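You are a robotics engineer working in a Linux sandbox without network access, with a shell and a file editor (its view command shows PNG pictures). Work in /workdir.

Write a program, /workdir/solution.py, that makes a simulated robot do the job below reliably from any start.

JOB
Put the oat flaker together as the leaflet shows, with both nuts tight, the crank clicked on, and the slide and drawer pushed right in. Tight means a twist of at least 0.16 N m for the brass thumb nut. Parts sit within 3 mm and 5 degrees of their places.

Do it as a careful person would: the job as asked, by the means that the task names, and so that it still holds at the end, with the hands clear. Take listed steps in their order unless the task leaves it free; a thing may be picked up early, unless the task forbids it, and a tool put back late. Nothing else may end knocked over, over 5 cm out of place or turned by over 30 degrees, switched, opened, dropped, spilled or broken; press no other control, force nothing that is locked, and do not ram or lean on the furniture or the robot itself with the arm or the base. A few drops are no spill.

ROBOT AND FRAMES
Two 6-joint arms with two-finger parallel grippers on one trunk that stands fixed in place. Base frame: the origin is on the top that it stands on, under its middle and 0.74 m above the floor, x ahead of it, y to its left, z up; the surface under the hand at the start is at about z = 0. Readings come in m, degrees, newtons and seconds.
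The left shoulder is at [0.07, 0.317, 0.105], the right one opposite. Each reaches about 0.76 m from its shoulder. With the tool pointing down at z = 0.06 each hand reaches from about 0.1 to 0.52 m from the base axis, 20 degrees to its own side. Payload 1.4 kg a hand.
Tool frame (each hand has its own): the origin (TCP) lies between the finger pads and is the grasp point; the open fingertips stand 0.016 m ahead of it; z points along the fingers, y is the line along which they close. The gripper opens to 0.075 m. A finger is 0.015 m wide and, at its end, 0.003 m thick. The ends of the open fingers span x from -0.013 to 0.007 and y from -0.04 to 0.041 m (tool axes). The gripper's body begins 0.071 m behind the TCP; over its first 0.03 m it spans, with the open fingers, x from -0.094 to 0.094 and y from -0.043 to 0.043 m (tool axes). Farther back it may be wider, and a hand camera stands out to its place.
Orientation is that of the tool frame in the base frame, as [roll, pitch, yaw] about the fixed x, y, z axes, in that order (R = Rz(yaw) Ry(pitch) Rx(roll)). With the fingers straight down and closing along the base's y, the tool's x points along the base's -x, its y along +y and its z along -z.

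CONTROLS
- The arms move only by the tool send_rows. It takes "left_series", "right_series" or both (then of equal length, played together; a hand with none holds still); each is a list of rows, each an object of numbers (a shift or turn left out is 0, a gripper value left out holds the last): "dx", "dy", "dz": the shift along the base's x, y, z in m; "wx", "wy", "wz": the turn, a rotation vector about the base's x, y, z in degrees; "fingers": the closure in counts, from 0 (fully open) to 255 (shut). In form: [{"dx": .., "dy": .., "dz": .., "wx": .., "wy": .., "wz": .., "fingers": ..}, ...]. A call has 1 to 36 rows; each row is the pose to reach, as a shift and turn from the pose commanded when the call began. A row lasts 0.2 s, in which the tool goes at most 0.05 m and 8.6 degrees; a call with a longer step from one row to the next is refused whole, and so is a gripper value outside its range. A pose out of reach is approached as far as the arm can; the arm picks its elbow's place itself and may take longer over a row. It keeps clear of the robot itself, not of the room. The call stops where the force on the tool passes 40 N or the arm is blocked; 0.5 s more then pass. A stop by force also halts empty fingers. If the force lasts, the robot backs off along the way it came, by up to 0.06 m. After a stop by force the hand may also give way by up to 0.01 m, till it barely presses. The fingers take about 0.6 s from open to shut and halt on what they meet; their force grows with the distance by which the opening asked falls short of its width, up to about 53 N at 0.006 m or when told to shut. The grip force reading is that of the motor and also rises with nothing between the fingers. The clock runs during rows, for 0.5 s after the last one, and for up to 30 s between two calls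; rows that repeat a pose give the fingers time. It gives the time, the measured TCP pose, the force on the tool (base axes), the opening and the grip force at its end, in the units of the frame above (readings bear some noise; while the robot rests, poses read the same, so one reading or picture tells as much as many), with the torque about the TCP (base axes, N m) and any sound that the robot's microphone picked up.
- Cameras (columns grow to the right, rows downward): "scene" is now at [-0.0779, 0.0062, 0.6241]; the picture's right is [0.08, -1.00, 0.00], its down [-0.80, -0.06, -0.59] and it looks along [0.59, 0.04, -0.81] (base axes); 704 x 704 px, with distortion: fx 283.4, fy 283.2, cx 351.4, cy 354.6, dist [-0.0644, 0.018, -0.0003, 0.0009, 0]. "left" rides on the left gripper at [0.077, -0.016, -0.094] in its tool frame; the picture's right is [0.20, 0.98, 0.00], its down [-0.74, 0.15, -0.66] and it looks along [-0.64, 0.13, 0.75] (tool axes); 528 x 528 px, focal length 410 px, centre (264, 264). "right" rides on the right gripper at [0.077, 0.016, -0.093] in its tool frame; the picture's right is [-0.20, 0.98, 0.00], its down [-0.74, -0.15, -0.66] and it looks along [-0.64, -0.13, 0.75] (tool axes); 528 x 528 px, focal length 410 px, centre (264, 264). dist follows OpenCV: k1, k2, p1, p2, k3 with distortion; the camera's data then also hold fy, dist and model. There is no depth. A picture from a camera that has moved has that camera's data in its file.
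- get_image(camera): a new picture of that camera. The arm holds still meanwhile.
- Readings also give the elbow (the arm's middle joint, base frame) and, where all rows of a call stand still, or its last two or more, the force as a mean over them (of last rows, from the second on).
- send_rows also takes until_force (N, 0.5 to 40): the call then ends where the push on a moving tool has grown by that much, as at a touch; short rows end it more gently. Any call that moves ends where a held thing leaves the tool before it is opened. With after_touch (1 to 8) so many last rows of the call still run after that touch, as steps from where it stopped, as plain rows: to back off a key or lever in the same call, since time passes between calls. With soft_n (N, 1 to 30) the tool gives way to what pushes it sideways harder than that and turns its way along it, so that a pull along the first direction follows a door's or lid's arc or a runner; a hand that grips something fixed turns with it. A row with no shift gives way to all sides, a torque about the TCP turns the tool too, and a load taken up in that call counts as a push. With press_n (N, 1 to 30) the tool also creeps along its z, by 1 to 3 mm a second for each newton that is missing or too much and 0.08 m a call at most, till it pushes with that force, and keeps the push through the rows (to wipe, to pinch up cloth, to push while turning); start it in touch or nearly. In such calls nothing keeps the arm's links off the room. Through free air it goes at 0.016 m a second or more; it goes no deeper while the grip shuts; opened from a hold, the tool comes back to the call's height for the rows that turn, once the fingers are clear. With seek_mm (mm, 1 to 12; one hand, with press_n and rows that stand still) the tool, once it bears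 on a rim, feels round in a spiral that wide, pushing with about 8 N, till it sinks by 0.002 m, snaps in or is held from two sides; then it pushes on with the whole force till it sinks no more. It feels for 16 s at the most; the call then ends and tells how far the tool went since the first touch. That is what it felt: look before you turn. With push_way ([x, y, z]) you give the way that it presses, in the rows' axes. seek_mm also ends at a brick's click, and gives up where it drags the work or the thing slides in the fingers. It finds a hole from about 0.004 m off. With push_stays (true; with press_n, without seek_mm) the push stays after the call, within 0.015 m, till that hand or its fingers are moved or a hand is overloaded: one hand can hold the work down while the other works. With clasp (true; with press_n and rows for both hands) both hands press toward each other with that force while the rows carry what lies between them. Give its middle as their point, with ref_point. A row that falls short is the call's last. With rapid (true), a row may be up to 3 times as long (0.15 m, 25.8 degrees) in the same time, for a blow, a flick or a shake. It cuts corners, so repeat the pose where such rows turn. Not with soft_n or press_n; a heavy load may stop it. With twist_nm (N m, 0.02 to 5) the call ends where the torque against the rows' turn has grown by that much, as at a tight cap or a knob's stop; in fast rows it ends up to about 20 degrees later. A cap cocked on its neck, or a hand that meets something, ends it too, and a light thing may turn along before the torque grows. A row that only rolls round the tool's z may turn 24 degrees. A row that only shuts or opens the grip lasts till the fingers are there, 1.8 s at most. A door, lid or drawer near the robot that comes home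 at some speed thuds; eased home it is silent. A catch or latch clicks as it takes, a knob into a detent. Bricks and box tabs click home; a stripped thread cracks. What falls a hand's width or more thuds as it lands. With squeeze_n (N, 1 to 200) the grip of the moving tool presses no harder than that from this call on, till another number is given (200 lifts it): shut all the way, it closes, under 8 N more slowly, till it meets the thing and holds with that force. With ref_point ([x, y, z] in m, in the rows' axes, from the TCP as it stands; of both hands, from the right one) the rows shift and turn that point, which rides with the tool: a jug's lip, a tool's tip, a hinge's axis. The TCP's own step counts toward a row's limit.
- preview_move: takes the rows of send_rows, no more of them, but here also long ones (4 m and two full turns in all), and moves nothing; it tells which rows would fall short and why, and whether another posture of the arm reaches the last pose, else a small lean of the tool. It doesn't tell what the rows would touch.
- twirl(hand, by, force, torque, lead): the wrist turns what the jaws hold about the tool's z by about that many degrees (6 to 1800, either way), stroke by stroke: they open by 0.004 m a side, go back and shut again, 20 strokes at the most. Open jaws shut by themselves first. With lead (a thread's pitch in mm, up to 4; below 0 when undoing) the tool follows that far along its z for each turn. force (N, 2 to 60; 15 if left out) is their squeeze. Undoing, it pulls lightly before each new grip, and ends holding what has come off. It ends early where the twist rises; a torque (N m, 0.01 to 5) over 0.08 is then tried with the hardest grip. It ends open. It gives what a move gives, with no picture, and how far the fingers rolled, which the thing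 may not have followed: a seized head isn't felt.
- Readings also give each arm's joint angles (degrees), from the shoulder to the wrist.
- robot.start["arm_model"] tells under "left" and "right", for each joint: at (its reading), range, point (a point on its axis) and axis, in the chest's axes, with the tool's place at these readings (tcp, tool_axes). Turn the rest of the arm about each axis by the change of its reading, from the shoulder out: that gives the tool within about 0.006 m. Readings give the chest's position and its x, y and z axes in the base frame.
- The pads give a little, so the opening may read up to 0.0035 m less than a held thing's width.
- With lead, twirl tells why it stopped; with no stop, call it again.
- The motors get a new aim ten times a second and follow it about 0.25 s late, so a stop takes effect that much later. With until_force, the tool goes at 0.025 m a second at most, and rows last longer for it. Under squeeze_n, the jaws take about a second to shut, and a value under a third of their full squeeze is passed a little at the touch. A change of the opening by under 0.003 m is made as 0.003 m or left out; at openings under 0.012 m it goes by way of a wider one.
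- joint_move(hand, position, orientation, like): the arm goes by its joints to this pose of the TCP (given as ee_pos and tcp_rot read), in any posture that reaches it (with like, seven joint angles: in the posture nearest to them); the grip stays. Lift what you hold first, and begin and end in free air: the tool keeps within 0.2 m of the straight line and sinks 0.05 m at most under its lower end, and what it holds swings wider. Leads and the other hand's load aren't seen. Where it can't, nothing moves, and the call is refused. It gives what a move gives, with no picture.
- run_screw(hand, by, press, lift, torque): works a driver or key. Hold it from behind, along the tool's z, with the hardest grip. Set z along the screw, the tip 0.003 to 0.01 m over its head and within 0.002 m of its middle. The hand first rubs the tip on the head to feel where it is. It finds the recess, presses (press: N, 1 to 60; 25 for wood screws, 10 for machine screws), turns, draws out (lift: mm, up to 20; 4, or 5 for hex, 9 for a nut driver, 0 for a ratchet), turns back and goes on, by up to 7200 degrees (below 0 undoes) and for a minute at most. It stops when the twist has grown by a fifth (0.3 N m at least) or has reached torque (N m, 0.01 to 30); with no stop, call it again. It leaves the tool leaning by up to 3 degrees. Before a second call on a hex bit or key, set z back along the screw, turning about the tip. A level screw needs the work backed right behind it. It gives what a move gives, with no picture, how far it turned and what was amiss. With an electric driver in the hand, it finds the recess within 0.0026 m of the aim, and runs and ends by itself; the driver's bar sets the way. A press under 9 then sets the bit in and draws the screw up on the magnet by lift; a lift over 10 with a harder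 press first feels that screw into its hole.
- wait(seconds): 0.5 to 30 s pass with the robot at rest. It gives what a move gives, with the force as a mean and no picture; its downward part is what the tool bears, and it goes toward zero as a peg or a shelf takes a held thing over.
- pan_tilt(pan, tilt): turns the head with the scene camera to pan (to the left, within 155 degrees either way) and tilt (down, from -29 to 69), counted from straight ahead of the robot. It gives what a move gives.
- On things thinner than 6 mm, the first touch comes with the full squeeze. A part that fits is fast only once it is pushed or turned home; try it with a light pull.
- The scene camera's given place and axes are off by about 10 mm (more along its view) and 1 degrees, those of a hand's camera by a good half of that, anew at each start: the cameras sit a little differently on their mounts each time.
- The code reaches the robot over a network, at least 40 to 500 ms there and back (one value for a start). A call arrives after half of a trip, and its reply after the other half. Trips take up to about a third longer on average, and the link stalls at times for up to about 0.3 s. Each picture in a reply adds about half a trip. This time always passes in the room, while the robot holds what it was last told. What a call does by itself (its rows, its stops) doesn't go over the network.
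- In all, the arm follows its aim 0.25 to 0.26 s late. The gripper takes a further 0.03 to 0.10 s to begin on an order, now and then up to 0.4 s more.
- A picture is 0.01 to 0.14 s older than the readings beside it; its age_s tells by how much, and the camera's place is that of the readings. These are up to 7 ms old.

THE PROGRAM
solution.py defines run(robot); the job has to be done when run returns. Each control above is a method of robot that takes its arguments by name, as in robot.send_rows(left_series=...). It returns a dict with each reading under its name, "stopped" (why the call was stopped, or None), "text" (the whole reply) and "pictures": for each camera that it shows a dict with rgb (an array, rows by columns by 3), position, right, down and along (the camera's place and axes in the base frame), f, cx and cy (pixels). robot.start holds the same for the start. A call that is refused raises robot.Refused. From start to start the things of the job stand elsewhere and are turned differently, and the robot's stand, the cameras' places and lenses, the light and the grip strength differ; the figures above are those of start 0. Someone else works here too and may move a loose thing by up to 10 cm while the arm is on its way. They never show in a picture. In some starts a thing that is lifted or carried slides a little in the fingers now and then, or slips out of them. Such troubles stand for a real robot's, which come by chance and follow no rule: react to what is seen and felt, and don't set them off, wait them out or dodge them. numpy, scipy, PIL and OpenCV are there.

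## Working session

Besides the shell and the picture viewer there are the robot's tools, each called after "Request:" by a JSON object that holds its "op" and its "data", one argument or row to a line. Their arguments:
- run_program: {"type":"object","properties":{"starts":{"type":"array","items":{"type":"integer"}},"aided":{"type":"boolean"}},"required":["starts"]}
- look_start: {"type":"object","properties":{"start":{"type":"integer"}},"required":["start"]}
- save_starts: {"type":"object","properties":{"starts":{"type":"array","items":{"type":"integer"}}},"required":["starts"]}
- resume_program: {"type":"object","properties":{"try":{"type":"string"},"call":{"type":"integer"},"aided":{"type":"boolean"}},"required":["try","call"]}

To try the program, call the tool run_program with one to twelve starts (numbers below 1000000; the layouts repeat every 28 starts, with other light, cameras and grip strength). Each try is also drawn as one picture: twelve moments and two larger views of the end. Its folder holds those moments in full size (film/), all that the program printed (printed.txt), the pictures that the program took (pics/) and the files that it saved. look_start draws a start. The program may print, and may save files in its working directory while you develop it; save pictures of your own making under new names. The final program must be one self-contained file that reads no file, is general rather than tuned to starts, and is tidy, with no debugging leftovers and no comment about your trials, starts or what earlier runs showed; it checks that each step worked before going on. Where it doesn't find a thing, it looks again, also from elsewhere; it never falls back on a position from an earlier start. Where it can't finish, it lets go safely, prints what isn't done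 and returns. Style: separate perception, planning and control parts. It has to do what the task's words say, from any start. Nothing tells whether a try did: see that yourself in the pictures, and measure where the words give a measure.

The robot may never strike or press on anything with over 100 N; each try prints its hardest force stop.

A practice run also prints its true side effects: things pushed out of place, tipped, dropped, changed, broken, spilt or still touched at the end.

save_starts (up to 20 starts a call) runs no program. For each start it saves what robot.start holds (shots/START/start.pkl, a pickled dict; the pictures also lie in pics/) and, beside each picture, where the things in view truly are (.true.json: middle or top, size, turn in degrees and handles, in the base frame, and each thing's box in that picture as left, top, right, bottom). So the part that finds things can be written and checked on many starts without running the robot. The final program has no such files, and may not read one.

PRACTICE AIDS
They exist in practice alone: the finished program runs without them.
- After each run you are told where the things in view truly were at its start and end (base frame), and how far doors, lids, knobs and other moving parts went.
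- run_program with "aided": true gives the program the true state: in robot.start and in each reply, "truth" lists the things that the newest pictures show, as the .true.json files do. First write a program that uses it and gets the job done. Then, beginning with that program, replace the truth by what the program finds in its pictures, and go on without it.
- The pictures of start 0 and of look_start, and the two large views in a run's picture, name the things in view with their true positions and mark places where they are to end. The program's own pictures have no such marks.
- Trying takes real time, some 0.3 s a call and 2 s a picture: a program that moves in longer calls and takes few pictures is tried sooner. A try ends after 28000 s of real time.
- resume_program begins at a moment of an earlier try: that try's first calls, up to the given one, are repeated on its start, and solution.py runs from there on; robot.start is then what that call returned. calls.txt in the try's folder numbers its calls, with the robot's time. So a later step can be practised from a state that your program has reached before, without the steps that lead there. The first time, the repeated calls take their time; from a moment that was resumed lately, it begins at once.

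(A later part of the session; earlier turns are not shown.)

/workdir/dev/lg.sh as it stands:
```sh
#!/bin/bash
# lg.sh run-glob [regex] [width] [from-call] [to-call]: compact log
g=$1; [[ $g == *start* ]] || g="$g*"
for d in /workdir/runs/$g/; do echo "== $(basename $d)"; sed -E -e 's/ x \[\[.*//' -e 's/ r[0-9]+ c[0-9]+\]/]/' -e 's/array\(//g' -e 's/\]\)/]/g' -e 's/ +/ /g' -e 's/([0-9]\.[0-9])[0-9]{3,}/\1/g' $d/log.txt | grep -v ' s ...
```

Request:
{"op": "run_program", "data": {
  "starts": [107,108,109,110,111,112,113,114,115,116,117,118]
}}

```text
start 107: the program ran to its end; ended at 2030 s after 1388 calls; force stops 0; side effects: none; picture: runs/063_start107/film.png
truly, at the start (base frame, m): bronze bush middle [0.232, -0.108, 0.011], turned -114.0 degrees; bronze bush middle [0.144, 0.427, 0.011], turned 101.0 degrees; long roller middle [0.391, 0.301, 0.024], turned -176.0 degrees; short roller middle [0.453, 0.312, 0.024], turned 5.0 degrees; clear guard middle [0.207, 0.338, 0.035], turned -98.0 degrees; clear guard middle [0.254, 0.331, 0.035], turned -98.0 degrees; oat hopper middle [0.56, -0.113, 0.056], turned -63.0 degrees; feed slide middle [0.432, -0.241, 0.009], turned -84.0 degrees; hopper lid middle [0.429, -0.383, 0.02], turned 76.0 degrees; flake drawer middle [0.254, -0.376, 0.029], turned -161.0 degrees; brass thumb nut middle [0.151, -0.005, 0.008], turned -178.0 degrees; brass thumb nut middle [0.065, -0.066, 0.008], turned 72.0 degrees; flaker crank middle [0.342, -0.135, 0.01], turned -5.0 degrees; roller rest middle [0.422, 0.31, 0.012], turned -85.0 degrees; slotted block middle [0.23, 0.334, 0.009], turned -98.0 degrees; leaflet middle [0.628, 0.382, 0.133], turned -89.0 degrees
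truly, at the end (base frame, m): bronze bush middle [0.365, 0.101, 0.119], turned -90.0 degrees; bronze bush middle [0.334, 0.101, 0.119], turned 90.0 degrees; bronze bush middle [0.335, -0.001, 0.119], turned 89.0 degrees; bronze bush middle [0.366, -0.001, 0.119], turned 89.0 degrees; long roller middle [0.334, 0.044, 0.118], turned 0.0 degrees; short roller middle [0.365, 0.051, 0.119], turned 0.0 degrees; clear guard middle [0.312, 0.05, 0.108], turned 90.0 degrees; bearing clamp middle [0.35, -0.001, 0.136], turned 85.0 degrees; clear guard middle [0.388, 0.05, 0.108], turned 90.0 degrees; bearing clamp middle [0.35, 0.101, 0.136], turned 90.0 degrees; oat hopper middle [0.156, 0.08, 0.051], turned -137.0 degrees; feed slide middle [0.432, -0.241, 0.009], turned -84.0 degrees; hopper lid middle [0.429, -0.383, 0.02], turned 76.0 degrees; flake drawer middle [0.254, -0.376, 0.029], turned -161.0 degrees; brass thumb nut middle [0.35, 0.101, 0.156], turned -171.0 degrees; brass thumb nut middle [0.35, -0.001, 0.156], turned -31.0 degrees
Gave up: the hopper does not go in.
Not done: hopper, slide, drawer, lid.

start 108: the program ran to its end; ended at 4572 s after 2225 calls; force stops 0; side effects: none; picture: runs/063_start108/film.png
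truly, at the start (base frame, m): bronze bush middle [0.147, 0.086, 0.011], turned 61.0 degrees; bronze bush middle [0.176, 0.234, 0.011], turned -120.0 degrees; bronze bush middle [0.207, -0.001, 0.011], turned 134.0 degrees; bronze bush middle [0.496, 0.136, 0.011], turned -130.0 degrees; long roller middle [0.391, 0.359, 0.024], turned -163.0 degrees; short roller middle [0.449, 0.383, 0.024], turned 17.0 degrees; clear guard middle [0.166, 0.454, 0.035], turned -98.0 degrees; clear guard middle [0.214, 0.447, 0.035], turned -98.0 degrees; bearing clamp middle [0.308, 0.55, 0.012], turned -88.0 degrees; oat hopper middle [0.625, 0.095, 0.056], turned 168.0 degrees; feed slide middle [0.423, -0.182, 0.009], turned -14.0 degrees; hopper lid middle [0.639, -0.176, 0.02], turned -29.0 degrees; flake drawer middle [0.36, -0.321, 0.029], turned -60.0 degrees; brass thumb nut middle [0.221, 0.103, 0.008], turned -40.0 degrees; brass thumb nut middle [0.234, -0.157, 0.008], turned -100.0 degrees; flaker crank middle [0.364, -0.067, 0.01], turned 0.0 degrees
truly, at the end (base frame, m): bronze bush middle [0.335, 0.049, 0.119], turned -90.0 degrees; bronze bush middle [0.365, 0.049, 0.119], turned -90.0 degrees; long roller middle [0.335, 0.095, 0.118], turned 0.0 degrees; short roller middle [0.365, 0.1, 0.118], turned 0.0 degrees; clear guard middle [0.312, 0.1, 0.108], turned 90.0 degrees; bearing clamp middle [0.349, 0.049, 0.136], turned 90.0 degrees; clear guard middle [0.388, 0.1, 0.108], turned -90.0 degrees; bearing clamp middle [0.35, 0.151, 0.136], turned -90.0 degrees; oat hopper middle [0.625, 0.095, 0.056], turned 168.0 degrees; feed slide middle [0.423, -0.182, 0.009], turned -14.0 degrees; hopper lid middle [0.639, -0.176, 0.02], turned -29.0 degrees;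 flake drawer middle [0.36, -0.321, 0.029], turned -60.0 degrees; brass thumb nut middle [0.374, 0.122, 0.14], turned 75.0 degrees; brass thumb nut middle [0.35, 0.151, 0.156], turned -83.0 degrees; flaker crank middle [0.364, -0.067, 0.01], turned 0.0 degrees; slotted block middle [0.188, 0.45, 0.009], turned -98.0 degrees
Gave up: no nut is to be found.
Not done: right nut, crank, hopper, slide, drawer, lid.

start 109: the program ran to its end; ended at 1658 s after 988 calls; force stops 0; side effects: none; picture: runs/063_start109/film.png
truly, at the start (base frame, m): bronze bush middle [0.248, -0.048, 0.011], turned -43.0 degrees; bronze bush middle [0.115, 0.147, 0.011], turned 42.0 degrees; bronze bush middle [0.14, 0.034, 0.011], turned 1.0 degrees; long roller middle [0.423, 0.258, 0.024], turned -153.0 degrees; short roller middle [0.476, 0.292, 0.024], turned 27.0 degrees; clear guard middle [0.344, 0.461, 0.035], turned -121.0 degrees; bearing clamp middle [0.262, 0.221, 0.012], turned -49.0 degrees; clear guard middle [0.385, 0.436, 0.035], turned -121.0 degrees; bearing clamp middle [0.186, 0.489, 0.012], turned -28.0 degrees; oat hopper middle [0.621, -0.088, 0.056], turned 6.0 degrees; feed slide middle [0.295, -0.215, 0.009], turned 73.0 degrees; hopper lid middle [0.587, -0.289, 0.02], turned -69.0 degrees; flake drawer middle [0.39, -0.369, 0.029], turned 77.0 degrees; brass thumb nut middle [0.216, -0.119, 0.008], turned 106.0 degrees; brass thumb nut middle [0.138, -0.163, 0.008], turned 23.0 degrees; flaker crank middle [0.332, -0.12, 0.01], turned -5.0 degrees
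truly, at the end (base frame, m): bronze bush middle [0.365, 0.101, 0.119], turned -90.0 degrees; bronze bush middle [0.335, -0.001, 0.119], turned -90.0 degrees; long roller middle [0.335, 0.045, 0.118], turned 0.0 degrees; short roller middle [0.365, 0.051, 0.119], turned 0.0 degrees; clear guard middle [0.312, 0.05, 0.108], turned 90.0 degrees; bearing clamp middle [0.349, 0.101, 0.136], turned -90.0 degrees; bearing clamp middle [0.349, 0.0, 0.136], turned -90.0 degrees; oat hopper middle [0.35, 0.05, 0.188], turned -91.0 degrees; feed slide middle [0.338, 0.05, 0.167], turned -91.0 degrees; hopper lid middle [0.349, 0.05, 0.257], turned -1.0 degrees; flake drawer middle [0.33, 0.049, 0.047], turned -90.0 degrees; brass thumb nut middle [0.35, 0.101, 0.156], turned 133.0 degrees; brass thumb nut middle [0.35, -0.001, 0.156], turned 30.0 degrees; flaker crank middle [0.335, -0.065, 0.081], turned -180.0 degrees; follower middle [0.275, -0.925, 0.02], turned -90.0 degrees; slotted block middle [0.361, 0.449, 0.009], turned -122.0 degrees
The flaker is put together.

start 110: the program ran to its end; ended at 1729 s after 1117 calls; force stops 0; side effects: none; picture: runs/063_start110/film.png
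truly, at the start (base frame, m): bronze bush middle [0.226, 0.059, 0.011], turned -57.0 degrees; bronze bush middle [0.484, 0.429, 0.011], turned 124.0 degrees; bronze bush middle [0.475, -0.043, 0.011], turned 42.0 degrees; bronze bush middle [0.116, -0.108, 0.011], turned 48.0 degrees; long roller middle [0.407, 0.265, 0.024], turned 155.0 degrees; short roller middle [0.466, 0.244, 0.024], turned -25.0 degrees; clear guard middle [0.251, 0.233, 0.035], turned -67.0 degrees; bearing clamp middle [0.125, 0.183, 0.012], turned -15.0 degrees; clear guard middle [0.295, 0.252, 0.035], turned -67.0 degrees; bearing clamp middle [0.286, 0.417, 0.012], turned 124.0 degrees; oat hopper middle [0.565, -0.153, 0.056], turned -165.0 degrees; feed slide middle [0.323, -0.259, 0.009], turned -84.0 degrees; hopper lid middle [0.462, -0.449, 0.02], turned 107.0 degrees; flake drawer middle [0.205, -0.414, 0.029], turned -61.0 degrees; brass thumb nut middle [0.307, -0.154, 0.008], turned -99.0 degrees; brass thumb nut middle [0.187, -0.244, 0.008], turned 19.0 degrees
truly, at the end (base frame, m): bronze bush middle [0.365, 0.051, 0.119], turned -90.0 degrees; long roller middle [0.334, -0.005, 0.118], turned 1.0 degrees; short roller middle [0.366, 0.0, 0.118], turned 0.0 degrees; bearing clamp middle [0.349, 0.051, 0.136], turned 89.0 degrees; clear guard middle [0.312, 0.0, 0.108], turned -90.0 degrees; bearing clamp middle [0.349, -0.05, 0.136], turned 91.0 degrees; oat hopper middle [0.35, 0.0, 0.188], turned -90.0 degrees; feed slide middle [0.339, -0.001, 0.167], turned -90.0 degrees; hopper lid middle [0.35, -0.001, 0.257], turned -180.0 degrees; flake drawer middle [0.33, -0.001, 0.047], turned -90.0 degrees; brass thumb nut middle [0.35, 0.051, 0.156], turned -100.0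 degrees; brass thumb nut middle [0.35, -0.051, 0.156], turned -40.0 degrees; flaker crank middle [0.336, -0.115, 0.081], turned 0.0 degrees; follower middle [0.275, -0.975, 0.02], turned -90.0 degrees
The flaker is put together.

start 111: the program ran to its end; ended at 1519 s after 870 calls; force stops 1, the hardest at 46 N; side effects: none; picture: runs/063_start111/film.png
truly, at the start (base frame, m): bronze bush middle [0.328, 0.031, 0.011], turned -128.0 degrees; bronze bush middle [0.234, 0.314, 0.011], turned 21.0 degrees; bronze bush middle [0.263, 0.152, 0.011], turned -111.0 degrees; bronze bush middle [0.495, 0.372, 0.011], turned 51.0 degrees; long roller middle [0.437, 0.149, 0.024], turned -166.0 degrees; short roller middle [0.497, 0.17, 0.024], turned 14.0 degrees; clear guard middle [0.219, 0.236, 0.035], turned -96.0 degrees; bearing clamp middle [0.307, 0.344, 0.012], turned -153.0 degrees; clear guard middle [0.267, 0.231, 0.035], turned -96.0 degrees; bearing clamp middle [0.501, 0.448, 0.012], turned 128.0 degrees; oat hopper middle [0.569, -0.158, 0.056], turned 173.0 degrees; feed slide middle [0.241, -0.339, 0.009], turned 170.0 degrees; hopper lid middle [0.468, -0.385, 0.02], turned 98.0 degrees; flake drawer middle [0.162, -0.478, 0.029], turned -11.0 degrees; brass thumb nut middle [0.257, -0.214, 0.008], turned -62.0 degrees; brass thumb nut middle [0.217, -0.162, 0.008], turned 125.0 degrees
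truly, at the end (base frame, m): bronze bush middle [0.365, -0.049, 0.119], turned -90.0 degrees; bronze bush middle [0.335, -0.049, 0.119], turned -90.0 degrees; long roller middle [0.335, -0.105, 0.118], turned 0.0 degrees; short roller middle [0.365, -0.099, 0.118], turned 0.0 degrees; clear guard middle [0.312, -0.1, 0.108], turned -90.0 degrees; bearing clamp middle [0.35, -0.049, 0.136], turned -90.0 degrees; bearing clamp middle [0.35, -0.151, 0.136], turned 90.0 degrees; oat hopper middle [0.35, -0.099, 0.188], turned -90.0 degrees; feed slide middle [0.339, -0.098, 0.167], turned -90.0 degrees; hopper lid middle [0.35, -0.098, 0.257], turned -180.0 degrees; flake drawer middle [0.33, -0.099, 0.047], turned -90.0 degrees; brass thumb nut middle [0.35, -0.049, 0.156], turned 104.0 degrees; flaker crank middle [0.335, -0.215, 0.081], turned 9.0 degrees
The flaker is put together.

start 112: the program ran to its end; ended at 1587 s after 846 calls; force stops 0; side effects: none; picture: runs/063_start112/film.png
truly, at the start (base frame, m): bronze bush middle [0.239, 0.005, 0.011], turned -32.0 degrees; bronze bush middle [0.336, 0.433, 0.011], turned -167.0 degrees; bronze bush middle [0.25, 0.19, 0.011], turned -81.0 degrees; bronze bush middle [0.273, 0.601, 0.011], turned -26.0 degrees; long roller middle [0.386, 0.261, 0.024], turned -168.0 degrees; short roller middle [0.446, 0.28, 0.024], turned 12.0 degrees; clear guard middle [0.22, 0.431, 0.035], turned -99.0 degrees; bearing clamp middle [0.472, 0.466, 0.012], turned -42.0 degrees; clear guard middle [0.267, 0.423, 0.035], turned -99.0 degrees; bearing clamp middle [0.296, 0.317, 0.012], turned 73.0 degrees; oat hopper middle [0.539, 0.021, 0.056], turned -166.0 degrees; feed slide middle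 [0.234, -0.181, 0.009], turned 147.0 degrees; hopper lid middle [0.536, -0.271, 0.02], turned -86.0 degrees; flake drawer middle [0.227, -0.362, 0.029], turned 21.0 degrees; brass thumb nut middle [0.119, -0.019, 0.008], turned 84.0 degrees; brass thumb nut middle [0.139, -0.115, 0.008], turned 13.0 degrees
truly, at the end (base frame, m): bronze bush middle [0.365, 0.101, 0.119], turned 90.0 degrees; bronze bush middle [0.335, -0.001, 0.119], turned -90.0 degrees; long roller middle [0.335, 0.045, 0.118], turned 1.0 degrees; short roller middle [0.365, 0.049, 0.119], turned 0.0 degrees; clear guard middle [0.312, 0.05, 0.108], turned 90.0 degrees; bearing clamp middle [0.349, -0.001, 0.136], turned -90.0 degrees; bearing clamp middle [0.35, 0.102, 0.136], turned 90.0 degrees; oat hopper middle [0.35, 0.049, 0.188], turned -90.0 degrees; feed slide middle [0.339, 0.048, 0.167], turned -90.0 degrees; hopper lid middle [0.351, 0.048, 0.257], turned 0.0 degrees; flake drawer middle [0.33, 0.049, 0.047], turned -90.0 degrees; brass thumb nut middle [0.35, 0.101, 0.156], turned 125.0 degrees; brass thumb nut middle [0.35, -0.001, 0.156], turned 27.0 degrees; flaker crank middle [0.336, -0.065, 0.081], turned 2.0 degrees; slotted block middle [0.241, 0.427, 0.009], turned -98.0 degrees; follower middle [0.275, -0.925, 0.02], turned -90.0 degrees
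The flaker is put together.

start 113: the program ran to its end; ended at 5938 s after 2600 calls; force stops 0; side effects: none; picture: runs/063_start113/film.png
truly, at the start (base frame, m): bronze bush middle [0.482, -0.019, 0.011], turned -1.0 degrees; bronze bush middle [0.478, 0.14, 0.011], turned -65.0 degrees; bronze bush middle [0.494, 0.08, 0.011], turned 53.0 degrees; bronze bush middle [0.23, 0.149, 0.011], turned 110.0 degrees; long roller middle [0.443, 0.306, 0.024], turned 172.0 degrees; short roller middle [0.506, 0.304, 0.024], turned -8.0 degrees; clear guard middle [0.272, 0.337, 0.035], turned -120.0 degrees; bearing clamp middle [0.295, 0.553, 0.012], turned 78.0 degrees; clear guard middle [0.313, 0.312, 0.035], turned -120.0 degrees; oat hopper middle [0.602, -0.169, 0.056], turned -155.0 degrees; feed slide middle [0.305, -0.265, 0.009], turned 64.0 degrees; hopper lid middle [0.469, -0.355, 0.02], turned 15.0 degrees; flake drawer middle [0.291, -0.402, 0.029], turned -6.0 degrees; brass thumb nut middle [0.198, 0.009, 0.008], turned 67.0 degrees; brass thumb nut middle [0.157, -0.102, 0.008], turned -155.0 degrees; flaker crank middle [0.43, -0.092, 0.01], turned -8.0 degrees
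truly, at the end (base frame, m): bronze bush middle [0.334, -0.001, 0.119], turned -90.0 degrees; bronze bush middle [0.365, -0.001, 0.119], turned 90.0 degrees; long roller middle [0.334, 0.045, 0.119], turned 0.0 degrees; short roller middle [0.365, 0.051, 0.118], turned 0.0 degrees; clear guard middle [0.312, 0.05, 0.108], turned 90.0 degrees; bearing clamp middle [0.35, 0.101, 0.136], turned 88.0 degrees; bearing clamp middle [0.35, 0.0, 0.136], turned 91.0 degrees; oat hopper middle [0.351, 0.05, 0.188], turned -90.0 degrees; feed slide middle [0.34, 0.05, 0.167], turned -90.0 degrees; hopper lid middle [0.469, -0.355, 0.02], turned 15.0 degrees; flake drawer middle [0.267, 0.051, 0.046], turned -91.0 degrees; brass thumb nut middle [0.35, -0.001, 0.156], turned -145.0 degrees; flaker crank middle [0.333, -0.065, 0.081], turned 172.0 degrees; follower middle [0.275, -0.925, 0.02], turned -90.0 degrees; slotted block middle [0.288, 0.326, 0.009], turned -122.0 degrees
Gave up: no drawer is to be found.
Not done: drawer, lid.

start 114: the program ran to its end; ended at 1543 s after 922 calls; force stops 0; side effects: none; picture: runs/063_start114/film.png
truly, at the start (base frame, m): bronze bush middle [0.253, 0.35, 0.011], turned 179.0 degrees; bronze bush middle [0.375, 0.101, 0.011], turned 162.0 degrees; bronze bush middle [0.543, -0.052, 0.011], turned 138.0 degrees; bronze bush middle [0.332, 0.191, 0.011], turned -159.0 degrees; long roller middle [0.447, 0.164, 0.024], turned -175.0 degrees; short roller middle [0.509, 0.175, 0.024], turned 5.0 degrees; clear guard middle [0.144, 0.173, 0.035], turned -67.0 degrees; bearing clamp middle [0.472, 0.325, 0.012], turned -74.0 degrees; clear guard middle [0.189, 0.191, 0.035], turned -67.0 degrees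; bearing clamp middle [0.398, 0.438, 0.012], turned 29.0 degrees; oat hopper middle [0.548, -0.17, 0.056], turned 90.0 degrees; feed slide middle [0.223, -0.275, 0.009], turned 95.0 degrees; hopper lid middle [0.524, -0.327, 0.02], turned -76.0 degrees; flake drawer middle [0.387, -0.501, 0.029], turned 70.0 degrees; brass thumb nut middle [0.212, -0.052, 0.008], turned -133.0 degrees; brass thumb nut middle [0.232, -0.185, 0.008], turned 75.0 degrees
truly, at the end (base frame, m): bronze bush middle [0.366, 0.001, 0.119], turned -90.0 degrees; bronze bush middle [0.334, 0.001, 0.119], turned -89.0 degrees; long roller middle [0.335, -0.055, 0.118], turned 1.0 degrees; short roller middle [0.366, -0.05, 0.118], turned 0.0 degrees; clear guard middle [0.312, -0.05, 0.108], turned -90.0 degrees; bearing clamp middle [0.35, 0.001, 0.136], turned -90.0 degrees; bearing clamp middle [0.35, -0.101, 0.136], turned 91.0 degrees; oat hopper middle [0.35, -0.05, 0.188], turned -91.0 degrees; feed slide middle [0.339, -0.05, 0.167], turned -91.0 degrees; hopper lid middle [0.35, -0.05, 0.257], turned -1.0 degrees; flake drawer middle [0.33, -0.051, 0.047], turned -90.0 degrees; brass thumb nut middle [0.35, 0.001, 0.156], turned -169.0 degrees; flaker crank middle [0.336, -0.165, 0.081], turned 167.0 degrees
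The flaker is put together.

start 115: the program ran to its end; ended at 1721 s after 891 calls; force stops 0; side effects: none; picture: runs/063_start115/film.png
truly, at the start (base frame, m): bronze bush middle [0.231, 0.101, 0.011], turned 2.0 degrees; bronze bush middle [0.238, 0.043, 0.011], turned 104.0 degrees; bronze bush middle [0.496, 0.362, 0.011], turned -56.0 degrees; bronze bush middle [0.27, 0.147, 0.011], turned -83.0 degrees; long roller middle [0.429, 0.231, 0.024], turned 160.0 degrees; short roller middle [0.49, 0.216, 0.024], turned -20.0 degrees; clear guard middle [0.249, 0.31, 0.035], turned -68.0 degrees; bearing clamp middle [0.289, 0.431, 0.012], turned -130.0 degrees; clear guard middle [0.293, 0.328, 0.035], turned -68.0 degrees; bearing clamp middle [0.248, 0.22, 0.012], turned 113.0 degrees; oat hopper middle [0.507, -0.072, 0.056], turned -128.0 degrees; feed slide middle [0.276, -0.275, 0.009], turned 111.0 degrees; hopper lid middle [0.505, -0.328, 0.02], turned -69.0 degrees; flake drawer middle [0.285, -0.456, 0.029], turned 150.0 degrees; brass thumb nut middle [0.18, -0.137, 0.008], turned -107.0 degrees; brass thumb nut middle [0.102, -0.177, 0.008], turned -73.0 degrees
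truly, at the end (base frame, m): bronze bush middle [0.365, 0.051, 0.119], turned 90.0 degrees; bronze bush middle [0.335, 0.051, 0.119], turned -90.0 degrees; long roller middle [0.334, -0.005, 0.118], turned 0.0 degrees; short roller middle [0.365, 0.0, 0.118], turned 0.0 degrees; bearing clamp middle [0.349, -0.05, 0.136], turned -90.0 degrees; clear guard middle [0.312, 0.0, 0.108], turned -90.0 degrees; bearing clamp middle [0.35, 0.051, 0.136], turned 90.0 degrees; oat hopper middle [0.35, 0.001, 0.188], turned -90.0 degrees; feed slide middle [0.339, 0.001, 0.167], turned -90.0 degrees; hopper lid middle [0.35, 0.001, 0.257], turned 0.0 degrees; flake drawer middle [0.33, 0.001, 0.047], turned -90.0 degrees; brass thumb nut middle [0.35, 0.051, 0.156], turned -107.0 degrees; brass thumb nut middle [0.35, -0.051, 0.156], turned 5.0 degrees; flaker crank middle [0.334, -0.115, 0.081], turned 15.0 degrees; follower middle [0.275, -0.975, 0.02], turned -90.0 degrees; slotted block middle [0.268, 0.318, 0.009], turned -68.0 degrees
The flaker is put together.

start 116: the program ran to its end; ended at 1550 s after 964 calls; force stops 0; side effects: none; picture: runs/063_start116/film.png
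truly, at the start (base frame, m): bronze bush middle [0.165, -0.062, 0.011], turned 7.0 degrees; bronze bush middle [0.406, 0.225, 0.011], turned -166.0 degrees; bronze bush middle [0.258, 0.507, 0.011], turned 101.0 degrees; bronze bush middle [0.282, 0.255, 0.011], turned -60.0 degrees; long roller middle [0.38, 0.374, 0.024], turned 165.0 degrees; short roller middle [0.442, 0.363, 0.024], turned -15.0 degrees; clear guard middle [0.215, 0.378, 0.035], turned -70.0 degrees; bearing clamp middle [0.368, 0.537, 0.012], turned -116.0 degrees; clear guard middle [0.26, 0.395, 0.035], turned -70.0 degrees; bearing clamp middle [0.449, 0.638, 0.012], turned -30.0 degrees; oat hopper middle [0.594, 0.029, 0.056], turned 141.0 degrees; feed slide middle [0.268, -0.197, 0.009], turned -59.0 degrees; hopper lid middle [0.482, -0.396, 0.02], turned 178.0 degrees; flake drawer middle [0.246, -0.364, 0.029], turned 143.0 degrees; brass thumb nut middle [0.308, -0.024, 0.008], turned 177.0 degrees; brass thumb nut middle [0.248, -0.046, 0.008], turned -76.0 degrees
truly, at the end (base frame, m): bronze bush middle [0.334, 0.049, 0.119], turned 90.0 degrees; bronze bush middle [0.365, 0.049, 0.119], turned -90.0 degrees; long roller middle [0.334, 0.094, 0.118], turned 0.0 degrees; short roller middle [0.365, 0.1, 0.118], turned 0.0 degrees; bearing clamp middle [0.349, 0.15, 0.136], turned -90.0 degrees; clear guard middle [0.312, 0.1, 0.108], turned 90.0 degrees; bearing clamp middle [0.35, 0.049, 0.136], turned -90.0 degrees; oat hopper middle [0.35, 0.099, 0.188], turned -90.0 degrees; feed slide middle [0.339, 0.099, 0.167], turned -90.0 degrees; hopper lid middle [0.35, 0.098, 0.257], turned -90.0 degrees; flake drawer middle [0.33, 0.099, 0.047], turned -90.0 degrees;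 brass thumb nut middle [0.35, 0.151, 0.156], turned 33.0 degrees; brass thumb nut middle [0.35, 0.049, 0.156], turned -96.0 degrees; flaker crank middle [0.334, -0.016, 0.081], turned 0.0 degrees; slotted block middle [0.235, 0.386, 0.009], turned -69.0 degrees; follower middle [0.275, -0.875, 0.02], turned -90.0 degrees
The flaker is put together.

start 117: the program ran to its end; ended at 1663 s after 928 calls; force stops 0; side effects: none; picture: runs/063_start117/film.png
truly, at the start (base frame, m): bronze bush middle [0.141, 0.125, 0.011], turned 119.0 degrees; bronze bush middle [0.196, 0.124, 0.011], turned -42.0 degrees; bronze bush middle [0.46, 0.024, 0.011], turned -19.0 degrees; bronze bush middle [0.52, 0.269, 0.011], turned 163.0 degrees; long roller middle [0.379, 0.205, 0.024], turned 170.0 degrees; short roller middle [0.441, 0.2, 0.024], turned -10.0 degrees; clear guard middle [0.254, 0.311, 0.035], turned -116.0 degrees; bearing clamp middle [0.522, 0.086, 0.012], turned -7.0 degrees; clear guard middle [0.297, 0.29, 0.035], turned -116.0 degrees; bearing clamp middle [0.486, 0.455, 0.012], turned -92.0 degrees; oat hopper middle [0.609, -0.131, 0.056], turned 101.0 degrees; feed slide middle [0.39, -0.192, 0.009], turned -82.0 degrees; hopper lid middle [0.534, -0.346, 0.02], turned -87.0 degrees; flake drawer middle [0.367, -0.449, 0.029], turned 60.0 degrees; brass thumb nut middle [0.247, -0.266, 0.008], turned -16.0 degrees; brass thumb nut middle [0.14, -0.185, 0.008], turned -161.0 degrees
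truly, at the end (base frame, m): bronze bush middle [0.366, 0.051, 0.119], turned 90.0 degrees; bronze bush middle [0.335, -0.051, 0.119], turned 90.0 degrees; long roller middle [0.335, -0.006, 0.118], turned 0.0 degrees; short roller middle [0.365, 0.0, 0.118], turned 0.0 degrees; clear guard middle [0.312, 0.0, 0.108], turned 90.0 degrees; bearing clamp middle [0.35, -0.051, 0.136], turned -90.0 degrees; bearing clamp middle [0.35, 0.051, 0.136], turned -90.0 degrees; oat hopper middle [0.35, 0.001, 0.188], turned -91.0 degrees; feed slide middle [0.339, 0.001, 0.167], turned -91.0 degrees; hopper lid middle [0.35, 0.0, 0.257], turned -1.0 degrees; flake drawer middle [0.33, -0.001, 0.047], turned -90.0 degrees; brass thumb nut middle [0.35, -0.051, 0.156], turned -51.0 degrees; brass thumb nut middle [0.35, 0.051, 0.156], turned -82.0 degrees; flaker crank middle [0.333, -0.115, 0.082], turned -180.0 degrees; follower middle [0.275, -0.975, 0.02], turned -90.0 degrees
The flaker is put together.

start 118: the program ran to its end; ended at 4774 s after 2554 calls; force stops 0; side effects: none; picture: runs/063_start118/film.png
truly, at the start (base frame, m): bronze bush middle [0.233, 0.066, 0.011], turned 162.0 degrees; bronze bush middle [0.414, 0.45, 0.011], turned -173.0 degrees; bronze bush middle [0.122, 0.205, 0.011], turned -66.0 degrees; bronze bush middle [0.235, 0.236, 0.011], turned -50.0 degrees; long roller middle [0.433, 0.16, 0.024], turned -165.0 degrees; short roller middle [0.492, 0.182, 0.024], turned 15.0 degrees; clear guard middle [0.277, 0.367, 0.035], turned -114.0 degrees; clear guard middle [0.321, 0.348, 0.035], turned -114.0 degrees; bearing clamp middle [0.472, 0.496, 0.012], turned -176.0 degrees; oat hopper middle [0.522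, -0.16, 0.056], turned -5.0 degrees; feed slide middle [0.231, -0.265, 0.009], turned 75.0 degrees; hopper lid middle [0.428, -0.457, 0.02], turned -90.0 degrees; flake drawer middle [0.225, -0.445, 0.029], turned 15.0 degrees; brass thumb nut middle [0.121, -0.002, 0.008], turned -150.0 degrees; brass thumb nut middle [0.164, -0.18, 0.008], turned -147.0 degrees; flaker crank middle [0.296, -0.152, 0.01], turned -6.0 degrees
truly, at the end (base frame, m): bronze bush middle [0.335, -0.051, 0.119], turned 91.0 degrees; bronze bush middle [0.365, -0.051, 0.119], turned -90.0 degrees; long roller middle [0.335, -0.006, 0.118], turned 1.0 degrees; short roller middle [0.365, 0.0, 0.118], turned 0.0 degrees; clear guard middle [0.312, 0.0, 0.108], turned 90.0 degrees; bearing clamp middle [0.35, -0.051, 0.136], turned -90.0 degrees; bearing clamp middle [0.35, 0.051, 0.136], turned 90.0 degrees; oat hopper middle [0.35, 0.001, 0.188], turned -91.0 degrees; feed slide middle [0.339, 0.001, 0.167], turned -91.0 degrees; hopper lid middle [0.428, -0.457, 0.02], turned -90.0 degrees; flake drawer middle [0.269, -0.001, 0.046], turned -90.0 degrees; brass thumb nut middle [0.35, 0.051, 0.156], turned -132.0 degrees; brass thumb nut middle [0.35, -0.051, 0.156], turned -131.0 degrees; flaker crank middle [0.337, -0.115, 0.081], turned 1.0 degrees; slotted block middle [0.296, 0.358, 0.009], turned -114.0 degrees; follower middle [0.275, -0.975, 0.02], turned -90.0 degrees
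Gave up: no drawer is to be found.
Not done: drawer, lid.
```

```bash
cd /workdir && N=14 dev/lg.sh 063 'TROUBLE|BUG|no path|shove|retrace|leant|stopped in|preview' 150
```

```text
== 063_start107
[815 1261s] TROUBLE hopper the hopper does not go in
[866 1321s] TROUBLE hopper the hopper does not go in
[918 1382s] TROUBLE hopper the hopper does not go in
[940 1421s] TROUBLE hopper the fingers missed the hopper
[1031 1550s] TROUBLE hopper the hopper does not go in
[1082 1610s] TROUBLE hopper the hopper does not go in
[1179 1751s] TROUBLE hopper the hopper does not go in
[1230 1811s] TROUBLE hopper the hopper does not go in
[1281 1870s] TROUBLE hopper the hopper does not go in
[1378 2011s] TROUBLE hopper the hopper does not go in
== 063_start108
[71 116s] TROUBLE back left bush the bush is no longer where it lay
[87 146s] TROUBLE back left bush the bush is no longer where it lay
[185 269s] preview 16 left (row 14: the arm would meet the robot's body; short by 0.004 m and 8.0 degrees; no clear posture rea
[186 269s] preview 16 left (row 14: the arm would meet the robot's body; short by 0.004 m and 8.0 degrees; no clear posture rea
[437 576s] TROUBLE left nut the nut is not in its place
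[844 1502s] TROUBLE right nut no nut is to be found
[997 1841s] TROUBLE right nut no nut is to be found
[1150 2180s] TROUBLE right nut no nut is to be found
[1304 2520s] TROUBLE right nut no nut is to be found
[1457 2860s] TROUBLE right nut no nut is to be found
[1610 3202s] TROUBLE right nut no nut is to be found
[1763 3543s] TROUBLE right nut no nut is to be found
[1916 3885s] TROUBLE right nut no nut is to be found
[2070 4224s] TROUBLE right nut no nut is to be found
== 063_start109
[101 182s] call send_rows {} stopped: stopped in row 4 (left hand): the held thing left the tool; the commanded pose is now the measured one | stopped
[101 182s] TROUBLE back left bush an arm was stopped: stopped in row 4 (left hand): the held thing left the tool; the commanded pose is now the measur
[239 392s] preview 16 left (row 14: the arm would meet the other arm; short by 0.003 m and 5.0 degrees; another posture of the 
[775 1310s] TROUBLE slide the slide is not where it lay
== 063_start110
[236 334s] call send_rows {} stopped: stopped in row 6 (left hand): the held thing left the tool; the commanded pose is now the measured one | stopped
[236 334s] TROUBLE short roller an arm was stopped: stopped in row 6 (left hand): the held thing left the tool; the commanded pose is now the measured
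[301 432s] TROUBLE long roller the long roller sticks
[317 456s] TROUBLE long roller the long roller sticks
[412 580s] preview 10 left (row 8: the arm would meet the robot's body; short by 0.016 m and 1.0 degrees; no clear posture reac
[413 580s] preview 10 left (row 8: the arm would meet the robot's body; short by 0.016 m and 1.0 degrees; no clear posture reac
[847 1314s] TROUBLE slide the slide does not go in
[899 1387s] TROUBLE slide the slide does not go in
[952 1460s] TROUBLE slide the slide does not go in
== 063_start111
[799 1411s] preview 16 right (row 15: the arm would meet the other arm; short by 0.006 m and 0.0 degrees; another posture of the 
[803 1413s] preview 16 right (row 1: the arm would meet the other arm; short by 0.005 m and 0.0 degrees; no clear posture reaches
[829 1460s] call send_rows {} stopped: stopped in row 15 (right hand): the force on the tool passed its limit at 46 N (the readings are from after the
[829 1460s] pushed 3 stopped in row 15 (right hand): the force on the tool passed its limit at 46 N (the readings are from after the stop); the comman
== 063_start112
== 063_start113
[580 1190s] call send_rows {} stopped: stopped in row 3 (right hand): the held thing left the tool; the commanded pose is now the measured one | stopp
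[580 1190s] TROUBLE crank an arm was stopped: stopped in row 3 (right hand): the held thing left the tool; the commanded pose is now the measured one
[679 1365s] TROUBLE slide the slide is no longer where it lay
[690 1386s] TROUBLE slide the slide is not where it lay
[835 1670s] TROUBLE drawer the drawer is not in its place
[1196 2548s] TROUBLE drawer no drawer is to be found
[1371 2971s] TROUBLE drawer no drawer is to be found
[1546 3396s] TROUBLE drawer no drawer is to be found
[1723 3822s] TROUBLE drawer no drawer is to be found
[1898 4244s] TROUBLE drawer no drawer is to be found
[2073 4667s] TROUBLE drawer no drawer is to be found
[2248 5091s] TROUBLE drawer no drawer is to be found
[2423 5510s] TROUBLE drawer no drawer is to be found
[2598 5932s] TROUBLE drawer no drawer is to be found
== 063_start114
[190 282s] preview 16 left (row 15: the arm would meet the other arm; short by 0.011 m and 2.0 degrees; another posture of the 
[194 283s] preview 16 left (row 15: the arm would meet the other arm; short by 0.012 m and 3.0 degrees; another posture of the 
[223 321s] TROUBLE front right bush an arm was stopped: left hand out of reach, approached as far as the arm can
[272 390s] TROUBLE short roller the hand cannot get at the short roller
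[713 1201s] TROUBLE hopper the hopper is not where it lay
== 063_start115
[172 315s] preview 16 left (row 15: the arm would meet the other arm; short by 0.003 m and 1.0 degrees; another posture of the 
[184 333s] TROUBLE front right bush an arm was stopped: left hand out of reach, approached as far as the arm can
[357 625s] call send_rows {} stopped: stopped in row 3 (left hand): the held thing left the tool; the commanded pose is now the measured one | stopped
[357 625s] TROUBLE left clamp an arm was stopped: stopped in row 3 (left hand): the held thing left the tool; the commanded pose is now the measured o
== 063_start116
[250 370s] TROUBLE long roller the long roller sticks
[447 622s] TROUBLE left nut the nut does not catch on its thread
[752 1239s] TROUBLE hopper the hand cannot get at the hopper
== 063_start117
[363 599s] TROUBLE left clamp the clamp sticks
[379 626s] TROUBLE left clamp the clamp sticks
[395 654s] TROUBLE left clamp the clamp sticks
[460 752s] preview 32 left (row 30: the arm would meet the robot's body; short by 0.006 m and 1.0 degrees; no clear posture rea
[461 752s] preview 32 left (row 30: the arm would meet the robot's body; short by 0.006 m and 1.0 degrees; no clear posture rea
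== 063_start118
[122 197s] preview 34 left (row 29: the arm would meet the robot's body; short by 0.005 m and 2.0 degrees; no clear posture rea
[123 197s] preview 34 left (row 30: the arm would meet the robot's body; short by 0.007 m and 2.0 degrees; no clear posture rea
[192 260s] shove bush [113.54 207.41 10.54] [22.96 55.43 0. ] right [ 0.23 0.88 -0.42]
[897 1488s] TROUBLE drawer the drawer is not in its place
[1235 2164s] TROUBLE drawer no drawer is to be found
[1400 2488s] TROUBLE drawer no drawer is to be found
[1564 2814s] TROUBLE drawer no drawer is to be found
[1729 3140s] TROUBLE drawer no drawer is to be found
[1893 3466s] TROUBLE drawer no drawer is to be found
[2058 3791s] TROUBLE drawer no drawer is to be found
[2223 4117s] TROUBLE drawer no drawer is to be found
[2388 4443s] TROUBLE drawer no drawer is to be found
[2552 4769s] TROUBLE drawer no drawer is to be found
```

```bash
cd /workdir && cat dev/lg.sh; grep -h has_room runs/063_start*/log.txt | awk '{print $(NF-1), $NF}' | head -5; grep -c has_room runs/063_start*/log.txt
```

```text
#!/bin/bash
# lg.sh run-glob [regex] [width] [from-call] [to-call]: compact log
g=$1; [[ $g == *start* ]] || g="$g*"
for d in /workdir/runs/$g/; do echo "== $(basename $d)"; sed -E -e 's/ x \[\[.*//' -e 's/ r[0-9]+ c[0-9]+\]/]/' -e 's/array\(//g' -e 's/\]\)/]/g' -e 's/ +/ /g' -e 's/([0-9]\.[0-9])[0-9]{3,}/\1/g' $d/log.txt | grep -v ' sag ' | awk -v a=${4:-0} -v b=${5:-99999} '{ if ($0 ~ /^\[[0-9]+ /) n=substr($1,2)+0; if (n>=a && n<=b) print }' | grep -E "${2:-.}" | cut -c1-${3:-170} | awk '/ preview /{p++; if (p>2) next} !/ preview /{p=0} {print}' | head -${N:-45}; done
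7.2 3.5
8.7 3.4
16.6 3.5
17.7 3.4
11.4 7.6
runs/063_start107/log.txt:113
runs/063_start108/log.txt:12
runs/063_start109/log.txt:24
runs/063_start110/log.txt:70
runs/063_start111/log.txt:18
runs/063_start112/log.txt:16
runs/063_start113/log.txt:17
runs/063_start114/log.txt:42
runs/063_start115/log.txt:34
runs/063_start116/log.txt:25
runs/063_start117/log.txt:46
runs/063_start118/log.txt:18
```

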